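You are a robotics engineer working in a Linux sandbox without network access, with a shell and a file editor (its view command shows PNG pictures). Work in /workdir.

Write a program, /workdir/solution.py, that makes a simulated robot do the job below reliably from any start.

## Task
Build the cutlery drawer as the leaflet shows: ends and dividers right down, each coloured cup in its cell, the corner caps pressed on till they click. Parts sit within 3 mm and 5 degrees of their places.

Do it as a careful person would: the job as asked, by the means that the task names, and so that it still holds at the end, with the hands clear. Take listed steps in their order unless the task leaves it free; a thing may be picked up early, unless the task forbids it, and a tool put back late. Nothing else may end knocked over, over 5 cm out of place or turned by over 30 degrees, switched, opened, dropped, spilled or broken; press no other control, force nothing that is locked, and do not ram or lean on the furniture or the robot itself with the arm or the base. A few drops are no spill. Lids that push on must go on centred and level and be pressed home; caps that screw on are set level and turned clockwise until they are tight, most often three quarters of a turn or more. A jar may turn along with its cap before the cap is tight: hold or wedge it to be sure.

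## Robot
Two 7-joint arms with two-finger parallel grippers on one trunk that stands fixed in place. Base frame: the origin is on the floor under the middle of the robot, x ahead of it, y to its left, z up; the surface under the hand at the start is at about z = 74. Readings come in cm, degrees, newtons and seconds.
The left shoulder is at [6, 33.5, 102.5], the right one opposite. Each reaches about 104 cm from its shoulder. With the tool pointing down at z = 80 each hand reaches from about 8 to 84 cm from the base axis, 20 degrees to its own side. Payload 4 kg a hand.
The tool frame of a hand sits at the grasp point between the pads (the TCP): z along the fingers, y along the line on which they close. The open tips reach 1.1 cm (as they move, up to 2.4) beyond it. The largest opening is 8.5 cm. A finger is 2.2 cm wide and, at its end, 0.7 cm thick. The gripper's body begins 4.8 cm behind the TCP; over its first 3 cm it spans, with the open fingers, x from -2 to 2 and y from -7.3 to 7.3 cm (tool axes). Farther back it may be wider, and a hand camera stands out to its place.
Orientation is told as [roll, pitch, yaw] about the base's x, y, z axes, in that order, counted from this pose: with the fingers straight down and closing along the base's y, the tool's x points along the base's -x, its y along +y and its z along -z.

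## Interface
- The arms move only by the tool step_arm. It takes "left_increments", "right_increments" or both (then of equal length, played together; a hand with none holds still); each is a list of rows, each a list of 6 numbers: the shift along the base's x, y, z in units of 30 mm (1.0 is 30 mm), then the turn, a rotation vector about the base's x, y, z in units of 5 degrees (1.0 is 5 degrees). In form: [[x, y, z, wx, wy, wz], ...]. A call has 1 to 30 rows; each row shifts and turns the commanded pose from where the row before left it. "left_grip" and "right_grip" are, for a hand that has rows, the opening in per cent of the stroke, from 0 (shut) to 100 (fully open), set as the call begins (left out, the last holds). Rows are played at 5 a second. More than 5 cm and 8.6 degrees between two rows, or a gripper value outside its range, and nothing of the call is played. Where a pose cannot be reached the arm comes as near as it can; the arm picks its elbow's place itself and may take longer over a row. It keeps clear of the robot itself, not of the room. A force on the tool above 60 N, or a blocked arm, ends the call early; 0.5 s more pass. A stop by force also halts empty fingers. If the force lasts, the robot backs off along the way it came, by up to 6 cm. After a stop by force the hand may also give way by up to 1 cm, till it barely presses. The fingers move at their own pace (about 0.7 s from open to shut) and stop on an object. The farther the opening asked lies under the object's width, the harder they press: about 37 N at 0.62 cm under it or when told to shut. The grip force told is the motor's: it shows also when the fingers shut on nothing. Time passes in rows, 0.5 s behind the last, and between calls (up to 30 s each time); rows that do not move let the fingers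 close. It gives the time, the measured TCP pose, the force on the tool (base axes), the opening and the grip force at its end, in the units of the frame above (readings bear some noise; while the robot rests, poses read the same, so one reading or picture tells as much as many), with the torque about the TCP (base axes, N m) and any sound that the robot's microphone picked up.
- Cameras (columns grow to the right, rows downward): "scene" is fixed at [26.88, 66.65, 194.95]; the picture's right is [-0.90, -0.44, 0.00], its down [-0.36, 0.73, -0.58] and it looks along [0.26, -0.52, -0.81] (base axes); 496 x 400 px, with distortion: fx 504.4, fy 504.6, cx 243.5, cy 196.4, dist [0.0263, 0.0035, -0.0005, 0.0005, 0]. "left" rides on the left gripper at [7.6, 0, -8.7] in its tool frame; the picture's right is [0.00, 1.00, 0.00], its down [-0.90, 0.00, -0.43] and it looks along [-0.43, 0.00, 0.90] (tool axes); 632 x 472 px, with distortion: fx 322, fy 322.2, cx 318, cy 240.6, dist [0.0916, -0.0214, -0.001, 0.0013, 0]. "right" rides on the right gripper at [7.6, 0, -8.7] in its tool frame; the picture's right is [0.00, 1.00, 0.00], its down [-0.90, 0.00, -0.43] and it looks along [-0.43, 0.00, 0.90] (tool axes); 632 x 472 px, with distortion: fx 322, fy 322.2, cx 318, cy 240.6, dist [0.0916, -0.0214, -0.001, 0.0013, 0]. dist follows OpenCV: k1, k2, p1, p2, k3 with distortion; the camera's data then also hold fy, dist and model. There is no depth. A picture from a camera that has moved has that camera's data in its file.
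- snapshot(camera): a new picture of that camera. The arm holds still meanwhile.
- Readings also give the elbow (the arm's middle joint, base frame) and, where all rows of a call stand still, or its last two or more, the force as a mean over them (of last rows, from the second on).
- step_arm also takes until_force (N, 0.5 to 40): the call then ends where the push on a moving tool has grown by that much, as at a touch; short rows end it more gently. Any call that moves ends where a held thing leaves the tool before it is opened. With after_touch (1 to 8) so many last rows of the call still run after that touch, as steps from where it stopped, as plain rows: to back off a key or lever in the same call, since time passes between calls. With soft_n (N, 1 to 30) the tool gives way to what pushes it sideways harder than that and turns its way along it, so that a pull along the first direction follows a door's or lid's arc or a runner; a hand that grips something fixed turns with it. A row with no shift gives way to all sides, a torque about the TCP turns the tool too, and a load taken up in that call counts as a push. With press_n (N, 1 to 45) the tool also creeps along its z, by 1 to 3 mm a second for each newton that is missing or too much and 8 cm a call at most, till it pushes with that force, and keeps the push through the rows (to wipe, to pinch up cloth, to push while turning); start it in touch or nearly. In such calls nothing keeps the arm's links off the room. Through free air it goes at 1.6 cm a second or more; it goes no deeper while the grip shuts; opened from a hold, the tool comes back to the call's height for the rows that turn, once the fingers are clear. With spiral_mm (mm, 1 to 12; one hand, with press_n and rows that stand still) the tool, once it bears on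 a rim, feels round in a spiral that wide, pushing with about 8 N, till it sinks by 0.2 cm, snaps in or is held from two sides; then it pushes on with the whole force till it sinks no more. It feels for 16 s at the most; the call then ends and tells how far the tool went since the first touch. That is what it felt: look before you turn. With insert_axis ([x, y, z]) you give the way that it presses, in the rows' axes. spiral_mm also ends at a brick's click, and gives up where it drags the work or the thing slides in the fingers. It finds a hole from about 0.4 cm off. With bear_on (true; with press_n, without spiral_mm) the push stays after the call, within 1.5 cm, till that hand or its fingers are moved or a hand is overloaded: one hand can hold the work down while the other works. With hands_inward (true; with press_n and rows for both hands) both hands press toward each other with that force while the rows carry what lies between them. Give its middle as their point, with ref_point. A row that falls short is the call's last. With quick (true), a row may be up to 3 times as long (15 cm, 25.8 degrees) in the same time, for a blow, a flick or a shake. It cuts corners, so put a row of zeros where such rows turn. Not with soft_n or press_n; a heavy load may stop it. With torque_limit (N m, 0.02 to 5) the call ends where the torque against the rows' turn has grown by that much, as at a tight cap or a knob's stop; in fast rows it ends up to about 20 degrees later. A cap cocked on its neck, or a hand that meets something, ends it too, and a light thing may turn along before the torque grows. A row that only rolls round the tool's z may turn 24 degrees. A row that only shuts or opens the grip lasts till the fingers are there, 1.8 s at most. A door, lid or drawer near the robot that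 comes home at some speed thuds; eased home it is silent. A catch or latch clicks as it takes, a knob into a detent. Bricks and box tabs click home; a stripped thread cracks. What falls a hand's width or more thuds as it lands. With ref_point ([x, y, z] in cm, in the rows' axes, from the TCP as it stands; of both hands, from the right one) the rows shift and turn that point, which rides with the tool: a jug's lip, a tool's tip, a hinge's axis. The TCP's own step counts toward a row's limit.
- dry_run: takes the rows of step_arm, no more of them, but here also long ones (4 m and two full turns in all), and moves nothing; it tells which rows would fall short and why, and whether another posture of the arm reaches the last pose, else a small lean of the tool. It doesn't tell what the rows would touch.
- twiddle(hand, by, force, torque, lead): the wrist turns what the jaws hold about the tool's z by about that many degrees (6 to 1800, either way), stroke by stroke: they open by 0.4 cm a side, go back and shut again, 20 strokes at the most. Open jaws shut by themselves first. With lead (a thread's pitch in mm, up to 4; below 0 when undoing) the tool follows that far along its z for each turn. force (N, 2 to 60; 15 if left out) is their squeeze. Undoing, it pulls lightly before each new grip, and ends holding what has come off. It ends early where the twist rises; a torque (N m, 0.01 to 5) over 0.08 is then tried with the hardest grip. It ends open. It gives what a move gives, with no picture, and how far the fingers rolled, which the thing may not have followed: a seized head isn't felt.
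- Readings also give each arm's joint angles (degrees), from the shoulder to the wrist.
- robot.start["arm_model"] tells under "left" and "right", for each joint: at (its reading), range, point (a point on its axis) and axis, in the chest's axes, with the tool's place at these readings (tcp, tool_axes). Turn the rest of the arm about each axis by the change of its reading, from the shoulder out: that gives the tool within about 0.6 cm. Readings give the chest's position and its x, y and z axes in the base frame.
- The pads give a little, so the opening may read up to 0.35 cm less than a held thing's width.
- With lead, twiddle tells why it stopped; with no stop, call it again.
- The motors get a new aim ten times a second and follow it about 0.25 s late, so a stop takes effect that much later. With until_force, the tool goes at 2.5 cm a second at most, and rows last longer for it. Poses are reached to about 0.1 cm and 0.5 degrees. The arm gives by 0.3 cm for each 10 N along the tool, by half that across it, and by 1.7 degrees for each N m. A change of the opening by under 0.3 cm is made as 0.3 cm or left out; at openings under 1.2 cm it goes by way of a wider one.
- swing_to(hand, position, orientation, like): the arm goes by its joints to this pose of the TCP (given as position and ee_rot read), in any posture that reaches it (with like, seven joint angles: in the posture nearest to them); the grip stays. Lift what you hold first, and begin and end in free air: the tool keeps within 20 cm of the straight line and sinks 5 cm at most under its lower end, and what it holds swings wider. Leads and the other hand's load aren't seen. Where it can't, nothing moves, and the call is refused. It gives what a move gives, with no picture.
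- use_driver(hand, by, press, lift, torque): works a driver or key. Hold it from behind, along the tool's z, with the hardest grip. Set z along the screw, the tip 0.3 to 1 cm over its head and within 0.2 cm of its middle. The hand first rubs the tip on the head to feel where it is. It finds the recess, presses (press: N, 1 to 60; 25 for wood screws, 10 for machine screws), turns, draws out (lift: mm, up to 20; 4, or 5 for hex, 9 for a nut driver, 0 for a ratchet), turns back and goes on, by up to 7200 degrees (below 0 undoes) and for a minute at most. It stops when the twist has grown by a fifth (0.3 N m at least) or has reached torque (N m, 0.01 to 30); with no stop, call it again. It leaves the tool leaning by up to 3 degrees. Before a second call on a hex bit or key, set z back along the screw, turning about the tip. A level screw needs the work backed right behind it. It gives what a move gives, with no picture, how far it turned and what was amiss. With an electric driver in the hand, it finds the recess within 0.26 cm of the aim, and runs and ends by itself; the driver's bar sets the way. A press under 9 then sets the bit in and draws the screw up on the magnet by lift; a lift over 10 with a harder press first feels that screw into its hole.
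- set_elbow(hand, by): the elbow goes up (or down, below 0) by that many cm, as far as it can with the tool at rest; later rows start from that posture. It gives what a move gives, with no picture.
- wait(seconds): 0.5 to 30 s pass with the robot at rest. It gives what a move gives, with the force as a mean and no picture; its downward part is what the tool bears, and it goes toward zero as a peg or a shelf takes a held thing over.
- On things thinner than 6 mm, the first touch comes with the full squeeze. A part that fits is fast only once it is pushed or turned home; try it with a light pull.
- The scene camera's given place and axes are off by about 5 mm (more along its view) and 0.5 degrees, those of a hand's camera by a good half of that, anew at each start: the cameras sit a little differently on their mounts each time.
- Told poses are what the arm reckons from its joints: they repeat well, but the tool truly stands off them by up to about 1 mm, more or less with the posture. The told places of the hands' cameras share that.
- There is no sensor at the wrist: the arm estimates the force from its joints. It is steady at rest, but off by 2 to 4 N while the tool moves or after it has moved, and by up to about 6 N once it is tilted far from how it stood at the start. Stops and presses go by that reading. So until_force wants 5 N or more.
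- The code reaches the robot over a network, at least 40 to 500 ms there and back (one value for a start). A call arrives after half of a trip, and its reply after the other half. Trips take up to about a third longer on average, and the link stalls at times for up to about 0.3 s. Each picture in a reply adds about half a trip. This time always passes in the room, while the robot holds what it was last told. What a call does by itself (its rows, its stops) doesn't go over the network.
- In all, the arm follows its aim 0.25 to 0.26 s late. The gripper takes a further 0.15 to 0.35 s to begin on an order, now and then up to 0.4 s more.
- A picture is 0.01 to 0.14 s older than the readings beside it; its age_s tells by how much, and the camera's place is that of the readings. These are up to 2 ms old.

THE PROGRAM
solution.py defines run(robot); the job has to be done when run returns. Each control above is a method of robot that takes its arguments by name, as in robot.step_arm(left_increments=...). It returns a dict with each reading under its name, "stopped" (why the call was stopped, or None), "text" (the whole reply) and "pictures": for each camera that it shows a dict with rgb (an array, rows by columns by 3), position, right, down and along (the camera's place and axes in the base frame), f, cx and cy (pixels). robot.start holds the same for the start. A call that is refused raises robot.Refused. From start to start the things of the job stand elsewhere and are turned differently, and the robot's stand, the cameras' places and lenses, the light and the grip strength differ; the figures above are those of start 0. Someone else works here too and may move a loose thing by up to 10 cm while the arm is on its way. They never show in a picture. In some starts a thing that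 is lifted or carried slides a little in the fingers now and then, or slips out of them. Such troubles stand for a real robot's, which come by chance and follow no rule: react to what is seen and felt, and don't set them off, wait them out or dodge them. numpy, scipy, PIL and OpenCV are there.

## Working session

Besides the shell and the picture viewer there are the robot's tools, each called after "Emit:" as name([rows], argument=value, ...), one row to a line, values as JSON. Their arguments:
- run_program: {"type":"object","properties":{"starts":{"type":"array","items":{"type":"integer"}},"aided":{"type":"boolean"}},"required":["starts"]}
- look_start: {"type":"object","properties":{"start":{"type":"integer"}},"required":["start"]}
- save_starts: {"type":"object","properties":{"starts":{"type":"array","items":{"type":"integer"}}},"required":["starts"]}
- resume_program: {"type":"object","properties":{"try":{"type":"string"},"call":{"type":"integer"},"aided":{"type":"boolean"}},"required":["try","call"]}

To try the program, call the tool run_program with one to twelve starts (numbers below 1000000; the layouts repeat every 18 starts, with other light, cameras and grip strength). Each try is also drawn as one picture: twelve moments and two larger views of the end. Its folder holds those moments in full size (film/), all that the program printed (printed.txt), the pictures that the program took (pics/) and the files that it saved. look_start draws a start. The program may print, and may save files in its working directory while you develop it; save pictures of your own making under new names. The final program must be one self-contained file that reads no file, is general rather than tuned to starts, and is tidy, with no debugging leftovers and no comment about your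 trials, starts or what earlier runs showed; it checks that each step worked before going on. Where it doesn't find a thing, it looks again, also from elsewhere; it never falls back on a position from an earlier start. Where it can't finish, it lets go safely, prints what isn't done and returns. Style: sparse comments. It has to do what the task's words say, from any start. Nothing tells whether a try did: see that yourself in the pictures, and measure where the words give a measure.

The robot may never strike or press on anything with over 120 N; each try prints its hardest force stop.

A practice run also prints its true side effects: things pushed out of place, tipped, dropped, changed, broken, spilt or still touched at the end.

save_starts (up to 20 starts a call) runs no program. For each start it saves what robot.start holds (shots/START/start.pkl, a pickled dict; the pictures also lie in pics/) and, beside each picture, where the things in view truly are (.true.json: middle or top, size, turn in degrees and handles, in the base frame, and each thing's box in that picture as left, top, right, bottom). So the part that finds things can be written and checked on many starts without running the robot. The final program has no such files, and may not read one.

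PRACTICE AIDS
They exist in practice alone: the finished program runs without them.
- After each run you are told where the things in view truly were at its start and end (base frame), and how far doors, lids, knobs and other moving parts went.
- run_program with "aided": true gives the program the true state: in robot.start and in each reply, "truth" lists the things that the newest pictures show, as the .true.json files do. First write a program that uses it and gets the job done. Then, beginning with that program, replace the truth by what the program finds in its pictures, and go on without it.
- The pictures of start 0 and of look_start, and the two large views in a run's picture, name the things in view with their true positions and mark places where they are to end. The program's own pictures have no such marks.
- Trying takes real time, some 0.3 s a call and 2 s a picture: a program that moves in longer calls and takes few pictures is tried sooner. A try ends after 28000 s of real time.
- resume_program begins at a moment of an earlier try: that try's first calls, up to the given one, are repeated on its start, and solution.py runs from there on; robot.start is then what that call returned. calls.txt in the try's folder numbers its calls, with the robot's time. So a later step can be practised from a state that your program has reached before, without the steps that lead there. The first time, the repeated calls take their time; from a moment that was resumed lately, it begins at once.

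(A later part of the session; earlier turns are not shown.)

```bash
cd /workdir/dev; cat src/d_find.py
```

```text
# ---------------------------------------------------------------- finding things

# log(R/G), log(B/G) and log brightness against the table's: the range of each
PAINTS = {"shell": ((-0.2, -0.1), (0.16, 0.28), (0.0, 1.0)), "leaflet": ((-0.2, -0.08), (0.14, 0.34), (0.45, 1.5)),
          "front": ((-0.32, -0.1), (-0.03, 0.14), (-1.0, 0.7)), "back": ((-0.07, 0.03), (-0.12, 0.1), (-0.6, 0.9)),
          "cross": ((0.09, 0.33), (-0.3, 0.03), (-1.5, 0.1)), "long": ((0.09, 0.33), (-0.3, 0.03), (-1.5, 0.1)),
          "cap": ((-0.24, -0.08), (0.16, 0.4), (-1.5, 0.0)), "red": ((0.38, 1.2), (-0.1, 0.3), (-1.6, 0.3)),
          "yellow": ((0.0, 0.2), (-1.6, -0.35), (-1.2, 0.5)), "teal": ((-1.4, -0.42), (0.1, 0.35), (-1.6, 0.3))}
HALF_TURN = turn(z=180)
ONE_WAY = ("shell", "front", "back", "long")
ENOUGH = {"shell": 0.42, "cap": 0.62, "long": 0.58, "cross": 0.58, "back": 0.6}
CELL = 0.4
CUPS = ("teal", "yellow", "red")


def likeness(tones, paint):
    low, high = np.array(PAINTS[paint], np.float32).T
    outside = np.maximum(np.maximum(low - tones, tones - high), 0) / np.float32([0.045, 0.06, 0.2])
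    return np.exp(-(outside ** 2).sum(-1))


def painted(view, paint, points):
    tones, inside = view.sample(view.tones, points)
    return likeness(tones - view.camera.table_tone.astype(np.float32), paint), inside


def learn_table(views):
    spots = np.stack(np.meshgrid(np.arange(42, 85, 1.5), np.arange(-50, 45, 1.5), TABLE), -1).reshape(-1, 3)
    for camera in {view.camera for view in views}:
        samples = [view.sample(view.tones, spots) for view in views if view.camera is camera]
        camera.table_tone = np.median(np.vstack([tones[inside] for tones, inside in samples]), 0)


def resting(thing, roll, support=0.0):
    """The thing rolled about its length and laid on something that high."""
    T = turn(y=roll) if thing.kind in ("back", "front") else turn(x=roll)
    low = apply(T, np.r_[thing.shape.skin, thing.shape.points])[:, 2].min()
    return shift(z=TABLE + support - low) @ T


def tumbles(thing, supports):
    """The ways in which a thing may lie after a fall."""
    rolls = {"front": (0, 90, -58, -127, 20, -20, 55, -90, 180), "cup": (0, 90, 180), "cap": (0, 90, 180)}
    return [resting(thing, roll, support) for roll in rolls.get(thing.kind, range(0, 180, 30)) for support in supports]


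def cast(views, paint, grid, known):
    """The edges and the colour that the views agree on in a level grid, less those of the known things."""
    total, weight = np.zeros(grid.shape, np.float32), np.zeros(grid.shape[:2], np.float32)
    for view in views:
        logs, inside = view.sample(view.logs, grid)
        inside = cv2.erode(inside.astype(np.float32), np.ones((3, 3)))
        total[..., :2] += edge_field(logs, 0.04) * inside[..., None]
        total[::2, ::2, 2] += painted(view, paint, grid[::2, ::2])[0] * inside[::2, ::2] * 4
        weight += inside
    field = cv2.GaussianBlur(total / (np.maximum(weight, 1.5) + 0.5)[..., None], (0, 0), 1.1)[::2, ::2].copy()
    for thing in known:
        hollow = thing.kind == "shell" or "stand" in thing.kind
        for box in thing.shape.boxes if hollow else [np.c_[thing.shape.lo, thing.shape.hi]]:
            corners = apply(thing.T, list(itertools.product(*box))) - grid[0, 0]
            if corners[:, 2].max() > -0.3 + hollow * 0.6 and corners[:, 2].min() < 0:
                footprint = np.round(corners[:, :2] / CELL).astype(np.int32)
                cv2.fillConvexPoly(field, cv2.convexHull(footprint), (0, 0, 0))
    return field


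def from_above(thing, rest):
    """The level edges, their directions and the coloured spots that show from above."""
    shape, eye = thing.shape, apply(inv(rest), Z * 1000)
    level = (np.abs(shape.dirs @ rest[2, :3]) < 0.3) & ((shape.normals @ rest[2, :3]).max(1) > 0.4) & (shape.weights > 0.35)
    level &= ~shape.hides(shape.points, eye, -0.03)
    spots = DABS[thing.kind][~shape.hides(DABS[thing.kind], eye, -0.03)]
    spots = spots[~SOLIDS[thing.kind].hides(spots + rest[2, :3] * 0.05, eye, 0.01)]
    return apply(rest, shape.points[level]), shape.dirs[level] @ rest[:3, :3].T, apply(rest, spots)


def proposals(views, thing, rests, known, area, count):
    """The poses, level like one of the rests, whose outline and colour the views agree on best."""
    xs, ys = np.arange(*area[0], CELL / 2), np.arange(*area[1], CELL / 2)
    fields, found = {}, []
    for rest in rests:
        points, dirs, spots = from_above(thing, rest)
        centre = apply(rest, thing.shape.middle) * (1, 1, 0)
        radius = np.linalg.norm((np.r_[points, spots] - centre)[:, :2], axis=1).max()
        half, top = int(radius / CELL) + 2, round(np.r_[points, spots][:, 2].max() * 4) / 4
        best, best_yaw = np.full((len(ys[::2]), len(xs[::2])), -9.0, np.float32), np.zeros((len(ys[::2]), len(xs[::2])))
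        for yaw in np.arange(0, 360 if thing.kind == "front" and tilt_of(rest) else 180, min(45, np.degrees(0.7 / radius))):
            R = rot(Z * yaw)
            twice = 2 * np.arctan2(*(dirs @ R.T)[:, 1::-1].T)
            score = np.zeros_like(best)
            for layer, at, values in ((0, points, np.cos(twice)), (1, points, np.sin(twice)), (2, spots, np.full(len(spots), 0.4))):
                levels = top - np.round((top - at[:, 2]) / 1.5) * 1.5
                cells = np.round((at - centre) @ R.T / CELL + half).astype(int)[:, 1::-1]
                for level in np.unique(levels):
                    if level not in fields:
                        fields[level] = cast(views, thing.paint, np.stack(np.meshgrid(xs, ys, level), -1)[:, :, 0], known)
                    kernel = np.zeros((2 * half + 1,) * 2, np.float32)
                    np.add.at(kernel, tuple(cells[levels == level].T), values[levels == level] / len(at))
                    score += cv2.filter2D(fields[level][..., layer], -1, kernel, borderType=cv2.BORDER_CONSTANT)
            best_yaw[score > best], best = yaw, np.maximum(score, best)
        peaks = np.argwhere(best == cv2.dilate(best, np.ones((7, 7))))
        found += [(best[i, j], standing(xs[2 * j], ys[2 * i], best_yaw[i, j], 0) @ shift(*-centre) @ rest)
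                  for i, j in peaks[np.argsort(-best[tuple(peaks.T)])[:count]]]
    found.sort(key=lambda f: -f[0])
    if DEBUG: print("   peaks", thing.name, np.array([f[0] for f in found[:count]]))  # dbg
    return [T for _, T in found[:count]]


def showing(view, thing, scene):
    """The spots of a thing whose colour a view can check."""
    spots = apply(thing.T, DABS[thing.kind]) if thing.kind in DABS and not thing.riders else np.zeros((0, 3))
    return spots[view.visible(spots, scene, thing)]


def feel_around(views, thing, scene, frame, steps, cell=0.2):
    """Takes that of the steps, in the frame's axes, by which the thing meets the most edges and its colour."""
    motions = np.tile(np.eye(4), (len(steps), 1, 1))
    motions[:, :3, :3], motions[:, :3, 3] = Rotation.from_rotvec(steps[:, 3:], degrees=True).as_matrix(), steps[:, :3]
    motions = frame @ motions @ inv(frame)
    scene = [thing] + [t for t in scene if t is not thing]

    def spread(points):
        return points @ motions[:, :3, :3].transpose(0, 2, 1) + motions[:, None, :3, 3]

    corners = apply(thing.T, thing.shape.corners)
    score = -0.01 * ((spread(corners) - corners) ** 2).sum(2).mean(1) / cell ** 2
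    for view in views:
        points, dirs, weights = outlines(view, thing, scene)
        spots = showing(view, thing, scene)
        if len(points):
            groups = [np.flatnonzero(np.abs(dirs @ thing.T[:3, :3]).argmax(1) == axis) for axis in range(3)]
            some = np.concatenate([group[::len(group) // 45 + 1] for group in groups])
            points, dirs, weights = points[some], dirs[some], weights[some]
            along = view.project(points + 0.01 * dirs)[0] - view.project(points)[0]
            twice = 2 * np.arctan2(along[:, 1], along[:, 0])
            blur = 0.45 * cell * np.median(view.scale(points))
            field, inside = view.sample(cv2.GaussianBlur(view.edges, (0, 0), blur) * np.hypot(blur, 0.7), spread(points))
            score = score + ((field[..., 0] * np.cos(twice) + field[..., 1] * np.sin(twice)) * inside) @ weights
        if len(spots):
            score = score + 0.3 * weights.sum() * painted(view, thing.paint, spread(spots[::len(spots) // 30 + 1]))[0].mean(1)
    thing.T = motions[score.argmax()] @ thing.T


def steps_within(thing, spans):
    """A grid of shifts and turns."""
    steps = np.repeat((0.2, np.degrees(0.26 / np.linalg.norm(thing.shape.corners[:, :2], axis=1).max())), 3)
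    return np.array(list(itertools.product(*(np.arange(-int(s / d), int(s / d) + 1) * d for s, d in zip(spans, steps)))))


def grope(views, thing, scene, cells=(0.8, 0.8, 0.55, 0.4, 0.4, 0.28, 0.2)):
    """Homes in on a thing that may lie anyhow, by ever smaller steps in all six ways."""
    half = (thing.shape.hi - thing.shape.lo) / 2
    spread = np.r_[1, 1, 1, np.degrees(1 / np.sqrt((half ** 2).sum() - half ** 2))]
    random = np.random.default_rng(0)
    for cell in np.array(cells) * min(1, half.max() / 2):
        steps = random.normal(size=(500, 6)) * (random.random((500, 6)) < 0.6) * spread * cell * 1.5
        feel_around(views, thing, scene, thing.T @ pose(thing.shape.middle), steps, max(cell, 0.15))
    with thing.loosened(ANYHOW):
        fit(views, [thing], scene, (5, 4, 3, 2), steady=True)


def follow_knocks(views, things, spot):
    """Finds anew the things near a spot where something fell; those that are gone count as lost."""
    for thing in things:
        if thing.kind in EDGES and thing.seat is None and clearance(spot, [thing], 9) < 9:
            (votes, mark), before = evidence(views, thing, things), thing.T
            if mark < 0.75 and len(views) and sum(len(outline(v, thing, things)[0]) for v in views) > len(thing.shape.points) / 2:
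                grope(views, thing, things, (0.55, 0.4, 0.28, 0.2))
                better, mark_now = evidence(views, thing, things)
                if better < votes + 10:
                    thing.T = before
                thing.lost = max(mark, mark_now) < 0.45


def evidence(views, thing, scene):
    """Edge points met less edge points missed, and a mark of up to one for edges and colour together."""
    scene = [thing] + [t for t in scene if t is not thing]
    met, expected, colours = 0.0, 0.0, []
    for view in views:
        points, dirs, weights = outlines(view, thing, scene)
        if len(points):
            slack = 0.85 + 0.05 * view.scale(points)
            _, offset, strength, _ = edge_terms(view, points, dirs, slack + 1)
            met += (weights * np.clip((strength - 6) / 8, 0, 1) * (np.abs(offset) < slack)).sum()
            expected += weights.sum()
        spots = showing(view, thing, scene)
        colours += list(painted(view, thing.paint, spots)[0]) if len(spots) else []
    return 2 * met - expected, met / (expected + 2) * min(1, np.mean(colours or [1.0]) / 0.55)


def set_errors(views, errors):
    for view, error in zip(views, errors):
        view.error = error


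def track(views, thing, scene, frame=None, spans=None, also=(), steady=True):
    """Fits a thing from where it was, from the best poses nearby and from those in `also`; gives its mark."""
    if frame is None:
        size = np.abs(thing.shape.corners - thing.shape.middle).max(0)[:2]
        frame = standing(*apply(thing.T, thing.shape.middle)[:2], yaw_of(thing.T))
        spans = (*np.clip(size / 10, 0.8, 1.6), 0, 0, 0, 0 if thing.kind == "cap" else 35 / size.max())
    starts = [(thing.T, None), (thing.T, views)] + [(thing.T, views[:1])] * (not steady) + [(T, views) for T in also]
    errors, tried = [view.error for view in views], []
    for thing.T, searched in starts:
        set_errors(views, errors)
        if searched:
            feel_around(searched, thing, scene, frame, steps_within(thing, spans))
        fit(views, [thing], scene, (4, 3, 2) if steady else (5, 4, 3, 2), steady=steady)
        votes, mark = evidence(views, thing, scene)
        tried.append((votes - (3 + 0.03 * abs(votes)) * bool(searched), mark, thing.T, [view.error for view in views]))
    _, mark, thing.T, errors = max(tried, key=lambda t: t[0])
    set_errors(views, errors)
    return mark


def flips(thing):
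    """The poses in which a thing has much the same outline, turned round and turned over."""
    centre = pose((-2.3, 0, 4.6) if thing.kind == "front" else thing.shape.middle)
    turns = (X * 90, X * -90, Y * 90, Y * -90, X * 180) if thing.kind == "cup" else (Z * 180, X * 180, Y * 180)
    return [thing.T @ centre @ turn(*vec) @ inv(centre) for vec in turns]


def gaping(views, thing, scene):
    """From -1 to 1: whether it is dark where the thing's opening should be."""
    rim, within = (apply(thing.T, points) for points in MOUTHS[thing.kind])
    outward = (within[0] - apply(thing.T, thing.shape.middle)) @ thing.T[:3, 2] * thing.T[:3, 2]
    seeing = [v for v in views if len(v.visible(within, scene)) > 5
              and (v.eye[:3, 3] - within[0]) @ outward > 0.3 * norm(outward) * norm(v.eye[:3, 3] - within[0])]
    shades = [np.median(v.sample(v.tones, rim)[0][:, 2] - v.sample(v.tones, within)[0][:, 2]) for v in seeing]
    if DEBUG: print("      shades", np.array(shades))  # dbg
    return np.clip(np.mean(shades or [0.15]) / 0.15 - 1, -1, 1)


def cap_rests(thing):
    """The ways in which a cap may lie where it is: upright, upside down or on its side."""
    centre = apply(thing.T, thing.shape.middle)
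    support = max(0.0, centre[2] - TABLE - 0.85)
    rests = [resting(thing, roll, support * (support > 0.45)) for roll in (0, 180, 90)]
    rests += [turn(z=yaw) @ rests[2] for yaw in range(30, 360, 30)]
    return [shift(*(centre - apply(T, thing.shape.middle))[:2]) @ T for T in rests]


def find(views, thing, rests, known, area, count=6, fallen=False):
    """Puts the thing where the views show it best; gives its mark, or zero if that is not good enough."""
    tried, enough = [(0.0, thing.T)], ENOUGH.get(thing.kind, 0.5)

    def judge():
        points = apply(thing.T, thing.shape.skin)
        room = min(clearance(points, known, 1), points[:, 2].min() - TABLE)
        mark = evidence(views, thing, known)[1] * (-0.25 - 0.2 * fallen < room < 0.6)
        tried.append((mark * (1 + 0.15 * (gaping(views, thing, known) if fallen and thing.kind in MOUTHS else 0)), thing.T))
        if DEBUG: print("     ", apply(thing.T, thing.shape.middle), np.round([yaw_of(thing.T), tilt_of(thing.T), mark, room, tried[-1][0]], 2))  # dbg
        return mark

    for thing.T in proposals(views, thing, rests, known, area, count):
        seeing = sorted(views, key=lambda v: -len(outline(v, thing, known)[0]))[:6]
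        if fallen:
            grope(seeing, thing, known)
        else:
            track(seeing, thing, known, also=flips(thing)[:1] * (thing.kind in ONE_WAY))
        if judge() > (0.85 if fallen else enough + 0.1):
            break
    mark, thing.T = max(tried, key=lambda t: t[0])
    if fallen and mark:
        seeing = sorted(views, key=lambda v: -len(outline(v, thing, known)[0]))[:6]
        del tried[1:]
        for thing.T in cap_rests(thing) if thing.kind == "cap" else [thing.T] + flips(thing):
            if thing.kind == "cap":
                with thing.loosened((1, 1, 0.1, 0.05, 0.05, 20)):
                    track(seeing, thing, known, pose(apply(thing.T, thing.shape.middle)), (0.4, 0.4, 0, 0, 0, 15))
            else:
                grope(seeing, thing, known, (0.55, 0.4, 0.28, 0.2))
            judge()
        mark, thing.T = max(tried, key=lambda t: t[0])
    thing.score = mark  # dbg
    thing.lost = mark < enough
    return mark * (not thing.lost)


def find_stand(views, stand, dividers, known):
    """A stand has its two slots under its dividers."""
    poses = [standing(*apply(d.T, Y * side)[:2], yaw_of(d.T)) for d in dividers for side in (2.25, -2.25)]
    votes = [evidence(views, stand, known)[0] + 200 * sum(norm(T[:3, 3] - stand.T[:3, 3]) < 1.5 for T in poses) for stand.T in poses]
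    stand.T = poses[int(np.argmax(votes))]


def find_leaflet(views, leaflet, shell):
    """Lays the sheet's outline round the white that leans behind the shell."""
    whites = []
    for view in views:
        white = likeness(view.tones - view.camera.table_tone.astype(np.float32), "leaflet")
        white = (cv2.morphologyEx(white, cv2.MORPH_CLOSE, np.ones((5, 5))) - 0.4) * (view.clear > 0.9)
        hull = cv2.convexHull(view.project(apply(shell.T, shell.shape.corners))[0].astype(np.int32))
        whites.append(cv2.resize(cv2.fillConvexPoly(white, hull, 0), None, fx=0.5, fy=0.5, interpolation=cv2.INTER_AREA))
    corners = leaflet.shape.corners[[0, 4, 5, 1, 0]]
    border = np.vstack([np.linspace(a, b, 20) for a, b in zip(corners, corners[1:])])

    def cost(p):
        leaflet.T, total = standing(*p[:3]) @ turn(x=-p[3]), (p[3] - 25) ** 2 + (p[2] + 90) ** 2
        for view, white in zip(views, whites):
            local = apply(inv(view.eye), apply(leaflet.T, border))
            local[:, 2] = np.maximum(local[:, 2], np.abs(local[:, :2]).max(1) / 1.5)
            polygon = np.round(view.pixels(local) * 8).astype(np.int32)
            total -= (cv2.fillPoly(np.zeros(white.shape, np.uint8), [polygon], 255, cv2.LINE_AA, 4) * white).sum() / 255
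        return total

    best = np.r_[shell.T[:2, 3] + (18, 0), -90, 25]
    for size in (1, 0.5, 0.25):
        simplex = np.r_[[best], best + np.diag([4, 5, 6, 6]) * size]
        best = minimize(cost, best, method="Nelder-Mead", options=dict(initial_simplex=simplex, xatol=0.05, fatol=2)).x
    cost(best)
    with leaflet.loosened((1, 1, 0.2, 3, 0.2, 3), leaflet.T[:3, :3]):
        fit(views, [leaflet], [shell], (5, 4, 3, 2), steady=True)


def read_plan(views, leaflet, scene):
    """The cups' colours in the leaflet's view from above, from its top cell down."""
    cells = [apply(leaflet.T, dabs((14.6, 15.3, 0, 0, z - 0.4, z + 0.4))) for z in (6.2, 4.55, 2.9)]
    seeing = [v for v in views if all(len(v.visible(cell, scene, leaflet)) == len(cell) for cell in cells)]
    if not seeing:
        return None
    hues = [np.mean([v.sample(v.tones, cell)[0].mean(0) - v.camera.table_tone for v in seeing], 0)[:2] for cell in cells]
    return min(itertools.permutations(CUPS),
               key=lambda order: sum(norm(hue - np.mean(PAINTS[paint][:2], 1)) for hue, paint in zip(hues, order)))
```

```bash
cd /workdir/dev; cat src/e_arms.py src/f_plan.py
```

```text
# ---------------------------------------------------------------- the arms

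SHOULDER = {"left": np.array([6.0, 33.5, 102.5]), "right": np.array([6.0, -33.5, 102.5])}
SIDE = {"left": 1, "right": -1}
UPPER_ARM, FOREARM, WRIST, STRETCH, OPEN = 42.08, 31.43, 30.95, 72.6, 8.5
PARKING = np.array([30, 58, 106])
HAND_BALLS = np.array([(0, 3, -1, 3), (0, -3, -1, 3), (0, 3, -6, 4), (0, -3, -6, 4), (0, 0, -11, 5.5), (7.5, 0, -10, 4),
                       (-5, 0, -10, 3.5), (0, 0, -18, 5.5), (6, 0, -16, 4.5), (0, 0, -25, 5.5), (0, 0, -31, 6.5)])
# extra height, a bow toward the robot, and whether the tool stands upright on the way
DETOURS = ((0, 0, 0), (0, 0, 1), (4, 0, 0), (0, 10, 0), (4, 8, 1), (9, 0, 0), (5, 10, 0), (9, 0, 1), (15, 0, 0), (11, 12, 1),
           (5, 22, 0), (5, 22, 1), (21, 8, 0), (17, 20, 1))


class Trouble(Exception):
    pass


def tool_pose(p, twist=0.0, swing=(0, 0, 0)):
    return pose(p, rot(swing) @ rot(Z * twist) @ DOWN)


def twist_and_swing(T):
    axis = np.array([T[1, 2], -T[0, 2], 0.0])
    swing = axis / max(norm(axis), 1e-9) * np.degrees(np.arccos(np.clip(-T[2, 2], -1, 1)))
    return yaw_of(rot(-swing) @ T[:3, :3] @ DOWN), swing


def viewing(target, heading, elevation, distance, roll=0.0):
    """The tool pose whose camera has the target just clear of the fingers."""
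    R = rot(Z * heading) @ rot(Y * (elevation - 64.5)) @ DOWN @ MOUNT[:3, :3] @ rot(Z * roll)
    return pose(np.asarray(target) + distance * (0.17 * R[:, 1] - R[:, 2]), R) @ inv(MOUNT)


def raised(T, height):
    return shift(z=height) @ T


def posture(hand, T):
    """With the elbow up: the shoulder-wrist distance, the wrist's bend, its roll from the stop, and the elbow."""
    span = T[..., :3, 3] - WRIST * T[..., :3, 2] - SHOULDER[hand]
    length = np.linalg.norm(span, axis=-1, keepdims=True)
    along = np.clip((UPPER_ARM ** 2 - FOREARM ** 2 + length ** 2) / (2 * length), 0, UPPER_ARM - 0.1)
    elbow = span * along / length + unit(Z - span * span[..., 2:] / length ** 2) * np.sqrt(UPPER_ARM ** 2 - along ** 2)
    x, y, z = np.einsum("...i,...ij->j...", unit(elbow - span), T[..., :3, :3])
    return length[..., 0], np.degrees(np.arctan2(np.hypot(x, y), -z)), np.degrees(np.arctan2(y, x)) % 360, SHOULDER[hand] + elbow


def strain(hand, T):
    """How awkward poses are for an arm; infinite where they are out of reach."""
    length, bend, roll, _ = posture(hand, T)
    spare = 180 - abs(roll - 180)
    cost = sum(np.maximum(0, excess) ** 2 for excess in ((length - 68) / 3, (35 - bend) / 12, (70 - spare) / 35))
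    return np.where((26 < length) & (length < STRETCH) & (10 < bend) & (bend < 112) & (spare > 16), cost, np.inf)


def within_reach(hand, T):
    span = T[:3, 3] - WRIST * T[:3, 2] - SHOULDER[hand]
    excess = norm(span[:2]) - np.sqrt(max(STRETCH ** 2 - span[2] ** 2, 0))
    return shift(*(-span[:2] / norm(span[:2]) * max(excess, 0))) @ T


def balls(hand, T, elbow=None):
    """An arm as spheres: x, y, z and radius."""
    elbow = posture(hand, T)[3] if elbow is None else elbow
    links = np.r_[np.linspace(T[:3, 3] - WRIST * T[:3, 2], elbow, 5)[1:], np.linspace(elbow, SHOULDER[hand], 5)[1:]]
    return np.r_[np.c_[apply(T, HAND_BALLS[:, :3]), HAND_BALLS[:, 3]], np.c_[links, np.full(len(links), 6.0)]]


def ball_gap(A, B):
    return (np.linalg.norm(A[:, None, :3] - B[:, :3], axis=2) - A[:, 3:] - B[:, 3]).min()


def clearance(points, things, most=3.0):
    """The least distance of the points from the things, if under `most`."""
    for thing in things:
        shape, corners = thing.shape, apply(thing.T, thing.shape.corners)
        near = points[points[:, 2] < corners[:, 2].max() + most]
        near = apply(inv(thing.T), near[((near > corners.min(0) - most) & (near < corners.max(0) + most)).all(1)])
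        near = near[((near > shape.lo - most) & (near < shape.hi + most)).all(1)]
        if len(near):
            most = min(most, shape.distance(near).min())
        if most <= 0:
            break
    return most


def cells(points):
    """Where points lie on a map of the table, a centimetre to the cell."""
    return tuple(np.clip(np.round(points[..., axis] + 100).astype(int), 0, 229) for axis in (0, 1))


def terrain(things):
    heights = np.full((230, 230), TABLE, np.float32)
    for thing in things:
        points = apply(thing.T, thing.shape.skin)
        np.maximum.at(heights, cells(points), points[:, 2])
    return heights


def arched(heights):
    """The lowest arch over the heights."""
    steps = np.arange(len(heights))
    piers = [0]
    while piers[-1] < steps[-1]:
        at = piers[-1]
        piers.append(at + 1 + np.argmax((heights[at + 1:] - heights[at]) / (steps[at + 1:] - at)))
    return np.interp(steps, piers, heights[piers])


def between(A, B, step, angle=8.0):
    change = gap(A, B)
    count = int(max(norm(change[:3]) / step, norm(change[3:]) / angle)) + 1
    return [moved(A, change * (i + 1) / count) for i in range(count)]


def rows_of(poses):
    return [(gap(A, B) / (3, 3, 3, 5, 5, 5)).tolist() for A, B in zip(poses, poses[1:])]


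class Arm:
    """One arm, its camera and what it holds. Every move starts from the measured pose."""

    def __init__(self, robot, hand, things):
        self.robot, self.hand, self.things = robot, hand, things
        self.camera, self.mate, self.last_view, self.heard = Camera(), None, None, ""
        self.load, self.grasp, self.hold, self.squeezed = None, None, None, OPEN
        self.read(robot.start)

    def read(self, reply):
        hand = self.hand
        turned = Rotation.from_euler("xyz", reply[hand + "_ee_rot"], degrees=True).as_matrix()
        self.put(pose(reply[hand + "_position"], turned @ DOWN))
        self.width = reply[hand + "_width"]
        self.force = np.array(reply[hand + "_contact_force"])  # dbg
        self.roll = 180 - SIDE[hand] * reply[hand + "_joint angles"][6]
        self.elbow = np.array(reply[hand + "_elbow"])
        self.heard += str(reply.get("heard", ""))
        self.clock = reply["clock"]  # dbg

    def put(self, T):
        self.T = T
        if self.load:
            self.load.T = T @ inv(self.hold)

    def take(self, thing, grasp):
        self.load, self.grasp, self.hold = thing, grasp, grasp.T

    def drop(self):
        """Notes that the load has gone from the fingers."""
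        thing, self.load = self.load, None
        thing.lost = True
        dbg("    dropped at", thing.T[:3, 3])  # dbg
        raise Trouble(f"the {thing.name} slipped out")

    def play(self, poses, width=None, **options):
        """Runs through the poses; tells whether something stopped the arm."""
        rows = rows_of([self.T] + poses)
        if width is not None:
            options[self.hand + "_grip"] = float(np.clip(width / OPEN * 100, 0, 100))
        for first in range(0, len(rows), 30):
            try:
                reply = self.robot.step_arm(**{self.hand + "_increments": rows[first:first + 30]}, **options)
            except self.robot.Refused as refusal:
                raise Trouble(f"a move was refused: {refusal}") from None
            self.read(reply)
            self.mate.read(reply)
            if reply["stopped"] or "heard" in reply: dbg("   ", self.hand, reply["clock"], str(reply["stopped"]).replace("the force on the tool changed by as much as was asked; the commanded pose now lies on the row's line, as far along as the tool got", "force")[:170], reply.get("heard", ""), self.force, self.width)  # dbg
            for arm in (self, self.mate):
                if arm.load and (arm.width < arm.squeezed - 0.3 or arm is self and "left the tool" in str(reply["stopped"])):
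                    arm.drop()
            if reply["stopped"]:
                return True
            if norm(gap(self.T, poses[min(first + 30, len(rows)) - 1])[:3]) > 3:
                dbg("    short", [l for l in reply["text"].split("\n") if "row" in l], reply[self.hand + "_joint angles"])  # dbg
                return True
        return False

    def line(self, goal, step=2.0, rest=1, **options):
        return self.play(between(self.T, goal, step) + [goal] * rest, **options)

    def grip(self, width):
        self.play([self.T] * 2, width)
        self.squeezed = self.width

    def look(self):
        picture = self.robot.snapshot(camera=self.hand)["pictures"][self.hand]
        view = View(picture, self.camera, self.width)
        view.blockers = [(hand_shape(round(self.mate.width, 1)), self.mate.T, 0.3)]
        if self.last_view and norm(gap(self.last_view.tool, view.tool)) < 0.3:
            view.error = self.last_view.error
        self.last_view = view
        self.put(view.tool)
        dump(self)  # dbg
        return view

    def imagine(self, T):
        view = copy.copy(self.last_view)
        view.tool, view.error, view.width = T, np.zeros(6), OPEN
        view.blockers = [(hand_shape(round(self.mate.width, 1)), self.mate.T, 0.3)]
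        return view

    def obstacles(self):
        return [t for t in self.things if t is not self.load and not t.lost]

    def apart(self, poses):
        """How near the arm and its load come to the other arm."""
        mate = balls(self.mate.hand, self.mate.T, self.mate.elbow)
        load = apply(inv(self.hold), self.load.shape.skin[::20]) if self.load else np.zeros((1, 3))
        return min(ball_gap(np.r_[balls(self.hand, T), np.c_[apply(T, load), np.zeros(len(load))]], mate) for T in poses)

    def skin(self, width):
        """Points on the hand and its load, in the tool's axes."""
        hand = hand_shape(round(width, 1)).skin
        return np.r_[hand, apply(inv(self.hold), self.load.shape.skin[::2])] if self.load else hand

    def room(self, poses, width):
        """How near the hand and its load come to the things and the table."""
        skin = self.skin(width)
        points = np.vstack([apply(T, skin) for T in poses])
        return min(clearance(points, self.obstacles()), points[:, 2].min() - TABLE)

    def can_follow(self, poses):
        some = poses[::-1][::len(poses) // 30 + 1][::-1]
        try:
            return "short" not in self.robot.dry_run(**{self.hand + "_increments": rows_of([self.T] + some)})["text"]
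        except self.robot.Refused:
            return False

    def route(self, goal, width):
        """Up, across and down, a load as low as is safe, with the wrist turning the way its stop allows."""
        (twist, swing), (last_twist, last_swing) = twist_and_swing(self.T), twist_and_swing(goal)
        spin = last_twist - twist
        spin += 360 * round((posture(self.hand, goal)[2] - self.roll - spin) / 360)
        start, end, skin = self.T[:3, 3], goal[:3, 3], self.skin(width)
        near_things = min(self.room([self.T], width), self.room([goal], width), 1.3) - 0.3
        near_mate = min(self.apart([self.T, goal]) - 0.3, 3)
        floor = cv2.dilate(terrain(self.obstacles()), cv2.getStructuringElement(cv2.MORPH_ELLIPSE, (7, 7)))
        floor = floor + 1.8 if self.load else np.maximum(floor + 2.5, TABLE + 9)
        pace, twirl = (2.2, 4.4) if self.load else (4.4, 8.0)
        for lift, inward, upright in DETOURS:
            turning = abs(spin) + (norm(swing) + norm(last_swing) if upright else norm(last_swing - swing))
            count = int(max((norm(end - start) + 2 * inward) / pace, turning / twirl)) + 2
            across = [within_reach(self.hand, tool_pose(start + (end - start) * s - X * inward * np.sin(np.pi * s), twist + spin * s,
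                                                        (swing + (last_swing - swing) * s) * (1 - upright * np.sin(np.pi * s))))
                      for s in np.linspace(0, 1, count + 1)]
            lifts = arched(np.array([max(lift, (floor[cells(p)] - p[:, 2]).max()) for p in (apply(T, skin) for T in across)]))
            across = [within_reach(self.hand, raised(T, height)) for T, height in zip(across, lifts)]
            up, down = between(self.T, across[0], min(pace, 3)), between(across[-1], goal, min(pace, 3))
            across = [T for A, B in zip(across, across[1:]) for T in between(A, B, 4.8, 8.5)]
            path = up + up[-1:] * int(lifts[0] > 0.5) + across + across[-1:] * int(lifts[-1] > 0.5) + down
            if self.apart(path) > near_mate and self.room(path, width) > near_things:
                if self.can_follow(path):
                    return path
                dbg("    cannot follow", self.hand, lift, inward, upright)  # dbg
        return None

    def follow(self, path, width=None):
        """Goes along a route; tells whether the hand got there."""
        stopped = self.play(path + path[-1:], width)
        if stopped and not self.load:
            self.line(self.T @ shift(z=-2))
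        miss = gap(self.T, path[-1])
        if norm(miss[:3]) > 1.0 or norm(miss[3:]) > 3: dbg("    travel miss", self.hand, miss, self.roll, posture(self.hand, path[-1])[:3])  # dbg
        return not stopped and norm(miss[:3]) < 1.0 and norm(miss[3:]) < 3

    def visit(self, goal):
        """Tries once to get the open hand to a pose."""
        path = strain(self.hand, goal) < np.inf and self.apart([goal]) > 3 and self.room([goal], OPEN) > 2 and self.route(goal, OPEN)
        return bool(path) and self.follow(path, OPEN)

    def travel(self, goal, width=None):
        for _ in range(3):
            if not self.mate.load and self.apart([goal]) < 4:
                self.mate.park()
            path = self.route(goal, max(self.width, width or 0))
            if path and self.follow(path, width):
                return
            if not path and not self.mate.load and not self.mate.parked():
                self.mate.park()
            elif not path and not self.parked() and not self.load:
                self.park()
            elif not path:
                break
        raise Trouble(f"the {self.hand} hand has no free way")

    def parked(self):
        return norm(self.T[:3, 3] - PARKING * (1, SIDE[self.hand], 1)) < 2

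    def park(self):
        """Takes an empty hand out of the way."""
        for _ in range(3):
            if not self.parked() and not self.load:
                goal = tool_pose(PARKING * (1, SIDE[self.hand], 1), 45 * SIDE[self.hand] + np.clip(self.roll, 70, 290))
                back = between(self.T, self.T @ shift(z=-6), 3)
                path = self.route(goal, self.width) or self.apart(back) > min(1, self.apart([self.T]) - 0.3) and back
                if path:
                    self.follow(path)
# ---------------------------------------------------------------- planning

# an edge to grip: a point on it, the way out, the line on which the fingers close, and what is tried there
Edge = collections.namedtuple("Edge", "point out closing width depths alongs leans")
Grasp = collections.namedtuple("Grasp", "cost T width depth seats")
Move = collections.namedtuple("Move", "cost arm grasp start end goal onward", defaults=[None] * 6)
SPREAD, NEAR = (0, 6.4, -6.4), (0, 3.2, -3.2)


def plate_edges(normal, thickness, height, alongs):
    return ([Edge(Z * height, Z, normal, thickness, (3.4,), alongs, 45), Edge(Z * 0, -Z, normal, thickness, (3.4,), SPREAD, 18)]
            + [Edge((out * thickness + Z * height) / 2, out, Z, height, (thickness - 0.07,), SPREAD, 18) for out in (normal, -normal)])


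# the first edge of each part is the one by which it is set in
EDGES = {"back": plate_edges(X, 1.2, 6.7, SPREAD), "cross": plate_edges(Y, 0.6, 5.5, SPREAD),
         "long": plate_edges(Y, 0.6, 5.5, (0, 2, -3, -6.4, 8.7, -10)),
         "front": [Edge((-2.3, 0, 9.2), Z, X, 1.6, (2.25,), NEAR, 45), Edge((-1.25, 0, 0), -Z, X, 3.7, (3.0,), NEAR, 18),
                   Edge((0.6, 0, 3.35), X, Z, 6.7, (1.6,), NEAR, 18), Edge((-6.1, 0, 5.0), -X, Z, 0.8, (2.0,), (0,), 18)],
         "cup": [Edge(Z * 6.6, Z, Y, 5.6, (1.8,), (0,), 45)], "cap": [Edge(Z * 1.3, Z, Y, 2.1, (1.1, 0.75), (0,), 36)]}
# parts that can be gripped from all round: the width, and how far the fingertips go past the middle
ROUND = {"cup": (5.5, (0.6,)), "cap": (2.1, (0.7, 0.38, 0.0))}
CAP_ROLLS = (0, 9, -9, 18, -18, 27, -27)
CUP_DROP, LET_GO, SLACKS = 2.2, 0.9, (2.2, 1.5, 0.8)
REGRIP, HANDOVER = 3.0, 9.0
AIR = np.array([pose(spot, R) for R in Rotation.random(700, 0).as_matrix() for spot in itertools.product((44, 54), (-12, 0, 12), (90, 99))])


def alike(thing, T):
    """The poses in which a thing looks the same."""
    count = {"cross": 2, "cup": 4, "cap": 36}.get(thing.kind, 1)
    return [T @ turn(z=360 * i / count) for i in range(count)]


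@functools.lru_cache(None)
def grasps(kind):
    """Tool poses in a part's axes, leaning about the line on which the fingers close."""
    found = []
    for rank, e in enumerate(EDGES[kind]):
        frame = pose(e.point, np.stack([np.cross(e.closing, e.out), e.closing, e.out], 1))
        twists = (0,) if kind in ROUND else (0, 180)
        for twist, along, depth, lean in itertools.product(twists, e.alongs, e.depths, range(-e.leans, e.leans + 1, 9)):
            slope = np.radians(lean)
            tip = shift(along - 0.5 * depth * np.tan(slope), 0, 1.1 * abs(np.sin(slope)) - depth)
            T = frame @ tip @ pose(R=rot(Y * lean) @ rot(Z * twist) @ DOWN) @ shift(z=-tip_reach(e.width))
            cost = (lean / (12 if rank else 25)) ** 2 + 0.4 * abs(along) + e.depths[0] - depth
            found.append(Grasp(cost, T, e.width, depth, rank == 0))
    if kind in ROUND:
        shape, (width, pasts) = SHAPES[kind], ROUND[kind]
        for angle, past in itertools.product(range(0, 360, 15), pasts):
            T = pose(shape.middle, rot(Y * angle) @ DOWN) @ shift(z=past - tip_reach(width))
            found.append(Grasp(1 + 2 * (pasts[0] - past), T, width, shape.hi.max() / 2 + past + 1, False))
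    return found


def release_poses(thing, seat):
    """Where the fingers may let a part go for it to end on its seat, with a cost for each."""
    if thing.kind == "cap":
        return [((roll / 9) ** 2, raised(T, 0.1 + 0.017 * abs(roll)) @ turn(x=roll)) for T in alike(thing, seat) for roll in CAP_ROLLS]
    return [(0, raised(T, CUP_DROP * (thing.kind == "cup"))) for T in alike(thing, seat)]


def backed_off(tool, distance):
    """The tool drawn back off a thing: as nearly upward as its fingers allow."""
    return pose(unit(Z - tool[:3, 1] * tool[2, 1]) * distance) @ tool


def effort(arm, tools, mishaps=()):
    """The cost of working at these poses, more where it has gone wrong before."""
    cost = (strain(arm.hand, tools) + strain(arm.hand, raised(tools, 8))) / 2 + 4 * tools[..., 2, 1] ** 2
    for T in mishaps:
        cost = cost + 3 * np.exp(-(((tools - T)[..., :3, :] / (0.6, 0.6, 0.6, 3)) ** 2).sum((-1, -2)))
    return cost


def above_table(tools, width):
    boxes = hand_shape(round(width, 1)).boxes
    up = tools[..., 2, :3]
    return tools[..., 2, 3] - TABLE + (up @ boxes.mean(2).T - np.abs(up) @ np.ptp(boxes, axis=2).T / 2).min(-1)


def fits_in(tool, widths, obstacles, margin=0.1):
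    """Whether the hand has room at these openings and distances off the pose."""
    return all(clearance(apply(backed_off(tool, off), hand_shape(round(min(width, OPEN), 1)).skin), obstacles, 0.8) >= margin + off / 12
               for width, off in widths)


def opening(tool, grasp, obstacles):
    """The widest opening with which the fingers get round a thing, or None."""
    for width in np.minimum(np.add(grasp.width, SLACKS), OPEN):
        if fits_in(tool, ((grasp.width, 0), (width, 0), (width, 3)), obstacles) and above_table(tool, width) > 0:
            return width
    return None


def can_let_go(tool, grasp, obstacles):
    return fits_in(tool, ((grasp.width + LET_GO, 0.25), (grasp.width, 0), (grasp.width + LET_GO, 3)), obstacles)


def free_places(thing, spots, obstacles):
    """Poses on the table that a part may be put down in, with a cost for each."""
    room = cv2.distanceTransform((terrain(obstacles) < TABLE + 0.2).astype(np.uint8), cv2.DIST_L2, 3)
    places = []
    lying = round(tilt_of(thing.T) / 90) * 90
    for roll in {0, 90 * bool(lying), lying} if thing.kind in ROUND else {0}:
        yaws = range(0, 360, 20) if roll == 90 or thing.kind not in ROUND else (0, 30, 60)[:3 if thing.kind == "cup" else 1]
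        for spot, rest in itertools.product(spots, [turn(z=yaw) @ resting(thing, roll) for yaw in yaws]):
            T = shift(*spot) @ rest
            free = room[cells(apply(T, thing.shape.skin[::7]))].min()
            if free > (3.5 if thing.kind in ROUND else 2.2):
                places.append((max(0, 6 - free) / 2 + norm(gap(T, thing.T)[:2]) / 40, T))
    return places


class Planner:
    """Finds the first move of the cheapest chain of grips that gets a part to one of its goals."""

    def __init__(self, arms, thing):
        self.thing, self.holder = thing, next((arm for arm in arms if arm.load is thing), None)
        self.obstacles = [t for t in arms[0].things if t is not thing and not t.lost]
        self.grips = [(arm, grasp) for arm in arms for grasp in grasps(thing.kind)]
        if self.holder:
            self.takes = [(np.inf, None)] * len(self.grips) + [(0, thing.T)]
            self.grips.append((self.holder, self.holder.grasp._replace(cost=0, T=self.holder.hold)))
        else:
            self.takes = [self.easiest(*grip, [(0, T) for T in alike(thing, thing.T)], True) for grip in self.grips]
        self.fees = np.array([grasp.cost for _, grasp in self.grips])
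        self.first = self.fees + [cost for cost, _ in self.takes]
        self.meetings = {}

    def costs(self, arm, grasp, poses, taking):
        tools = poses @ grasp.T
        clear = above_table(tools, grasp.width) > (0.02 if taking or self.thing.kind != "cap" else -0.3)
        return np.where(clear, effort(arm, tools, self.thing.mishaps), np.inf)

    def easiest(self, arm, grasp, places, taking):
        """The cheapest of the places at which the arm can take the part that way, or let it go."""
        costs = self.costs(arm, grasp, np.array([T for _, T in places]), taking) + [cost for cost, _ in places]
        best = (np.inf, None)
        for i in np.argsort(costs):
            if costs[i] >= best[0]:
                break
            tool = places[i][1] @ grasp.T
            width = opening(tool, grasp, self.obstacles) if taking else can_let_go(tool, grasp, self.obstacles)
            cost = costs[i] + (2 * max(0, min(OPEN, grasp.width + 1.5) - width) if taking and width else 0)
            if width and cost < best[0]:
                best = (cost, places[i][1])
        return best

    def move(self, g, cost, end, goal, onward=None):
        return Move(cost, *self.grips[g], self.takes[g][1], end, goal, onward)

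    def put_away(self, spots):
        cost, T = self.easiest(*self.grips[-1], free_places(self.thing, spots, self.obstacles) or [(np.inf, np.eye(4))], False)
        return self.move(-1, cost, "table", T)

    def meeting(self, give, take):
        """Where in the air one grip can pass the part to the other, and the cost."""
        (giver, old), (taker, new) = self.grips[give], self.grips[take]
        hand = Thing("hand", "pads", old.T)
        hand.shape = hand_shape(round(min(old.width + 1.5, OPEN), 1))
        skin = hand_shape(round(new.width + SLACKS[0], 1)).skin
        if clearance(np.vstack([apply(new.T @ shift(z=-off), skin) for off in (0, 4)]), [hand], 1) < 0.9:
            return np.inf, None
        costs = self.aloft(give) + self.aloft(take)
        for i in np.argsort(costs)[:20]:
            tools = AIR[i] @ old.T, AIR[i] @ new.T
            points = np.r_[apply(AIR[i], self.thing.shape.skin), apply(tools[0], hand.shape.skin), apply(tools[1], skin)]
            ours, theirs = balls(giver.hand, tools[0]), balls(taker.hand, tools[1] @ shift(z=-10))
            if (costs[i] < np.inf and min(clearance(points, self.obstacles), points[:, 2].min() - TABLE) > 2.5
                    and ball_gap(ours, theirs) > 0.5 and ball_gap(ours[7:], balls(taker.hand, tools[1])[7:]) > 4
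                    and strain(taker.hand, tools[1] @ shift(z=-10)) < np.inf):
                return HANDOVER + costs[i], AIR[i]
        return np.inf, None

    @functools.lru_cache(None)
    def aloft(self, g):
        arm, grasp = self.grips[g]
        tools = AIR @ grasp.T
        slant = 1 + tools[:, 2, 2]
        return np.where(slant < 0.8, strain(arm.hand, tools) + 3 * slant ** 2 + (AIR[:, 2, 3] - TABLE) / 25, np.inf)

    def plan(self, goals, spots):
        puts = [self.easiest(arm, grasp, goals, False) if grasp.seats else (np.inf, None) for arm, grasp in self.grips]
        last = np.array([cost for cost, _ in puts])
        g = np.argmin(self.first + last)
        direct = self.move(g, self.first[g] + last[g], "seat", puts[g][1])
        places = direct.cost > 6 and self.first.min() + last.min() < np.inf and free_places(self.thing, spots, self.obstacles)
        if not places:
            return direct
        poses = np.array([alike(self.thing, T)[::3 if self.thing.kind == "cap" else 1] for _, T in places])
        lay, lift = (np.array([self.costs(*grip, poses, taking) for grip in self.grips]) for taking in (False, True))
        tolls = np.array([cost for cost, _ in places]) + REGRIP + 2 * (self.thing.kind in ("cross", "long"))
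        passes = self.passes()
        for _ in range(400):
            to_go, laying, lifting = last, lay.min(2), lift.min(2)
            for _ in range(3):
                onward = lifting + (self.fees + to_go)[:, None]
                by_table = laying + onward.min(0) + tolls
                to_go = np.minimum(last, by_table.min(1))
            by_air = passes + self.fees + to_go
            g = np.argmin(self.first + np.minimum(to_go, by_air.min(1)))
            total, take = self.first[g] + min(to_go[g], by_air[g].min()), np.argmin(by_air[g])
            if total >= direct.cost:
                break
            move, sound = None, True
            if by_air[g, take] < to_go[g]:
                if (g, take) not in self.meetings:
                    passes[g, take], self.meetings[g, take] = self.meeting(g, take)
                    continue
                move, g = self.move(g, total, "air", self.meetings[g, take], self.grips[take][1]), take
            for _ in range(3):
                if sound and to_go[g] < last[g]:
                    s = np.argmin(by_table[g])
                    h = np.argmin(onward[:, s])
                    a, b = np.argmin(lay[g, s]), np.argmin(lift[h, s])
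                    move = move or self.move(g, total, "table", poses[s, a])
                    if not can_let_go(poses[s, a] @ self.grips[g][1].T, self.grips[g][1], self.obstacles):
                        lay[g, s, a], sound = np.inf, False
                    if not opening(poses[s, b] @ self.grips[h][1].T, self.grips[h][1], self.obstacles):
                        lift[h, s, b], sound = np.inf, False
                    tolls[s] += not sound
                    g = h
            if sound and move:
                return move
        return direct

    def passes(self):
        """The least that passing the part from each grip to each other one may cost."""
        passes = np.full((len(self.grips),) * 2, np.inf)
        for give, take in itertools.product(np.flatnonzero(self.first < np.inf), range(len(self.grips) - bool(self.holder))):
            (giver, old), (taker, new) = self.grips[give], self.grips[take]
            if self.thing.kind not in ROUND and giver is not taker and new.seats and not old.seats and norm(gap(old.T, new.T)[:3]) > 5:
                passes[give, take] = HANDOVER + (self.aloft(give) + self.aloft(take)).min()
        return passes
```

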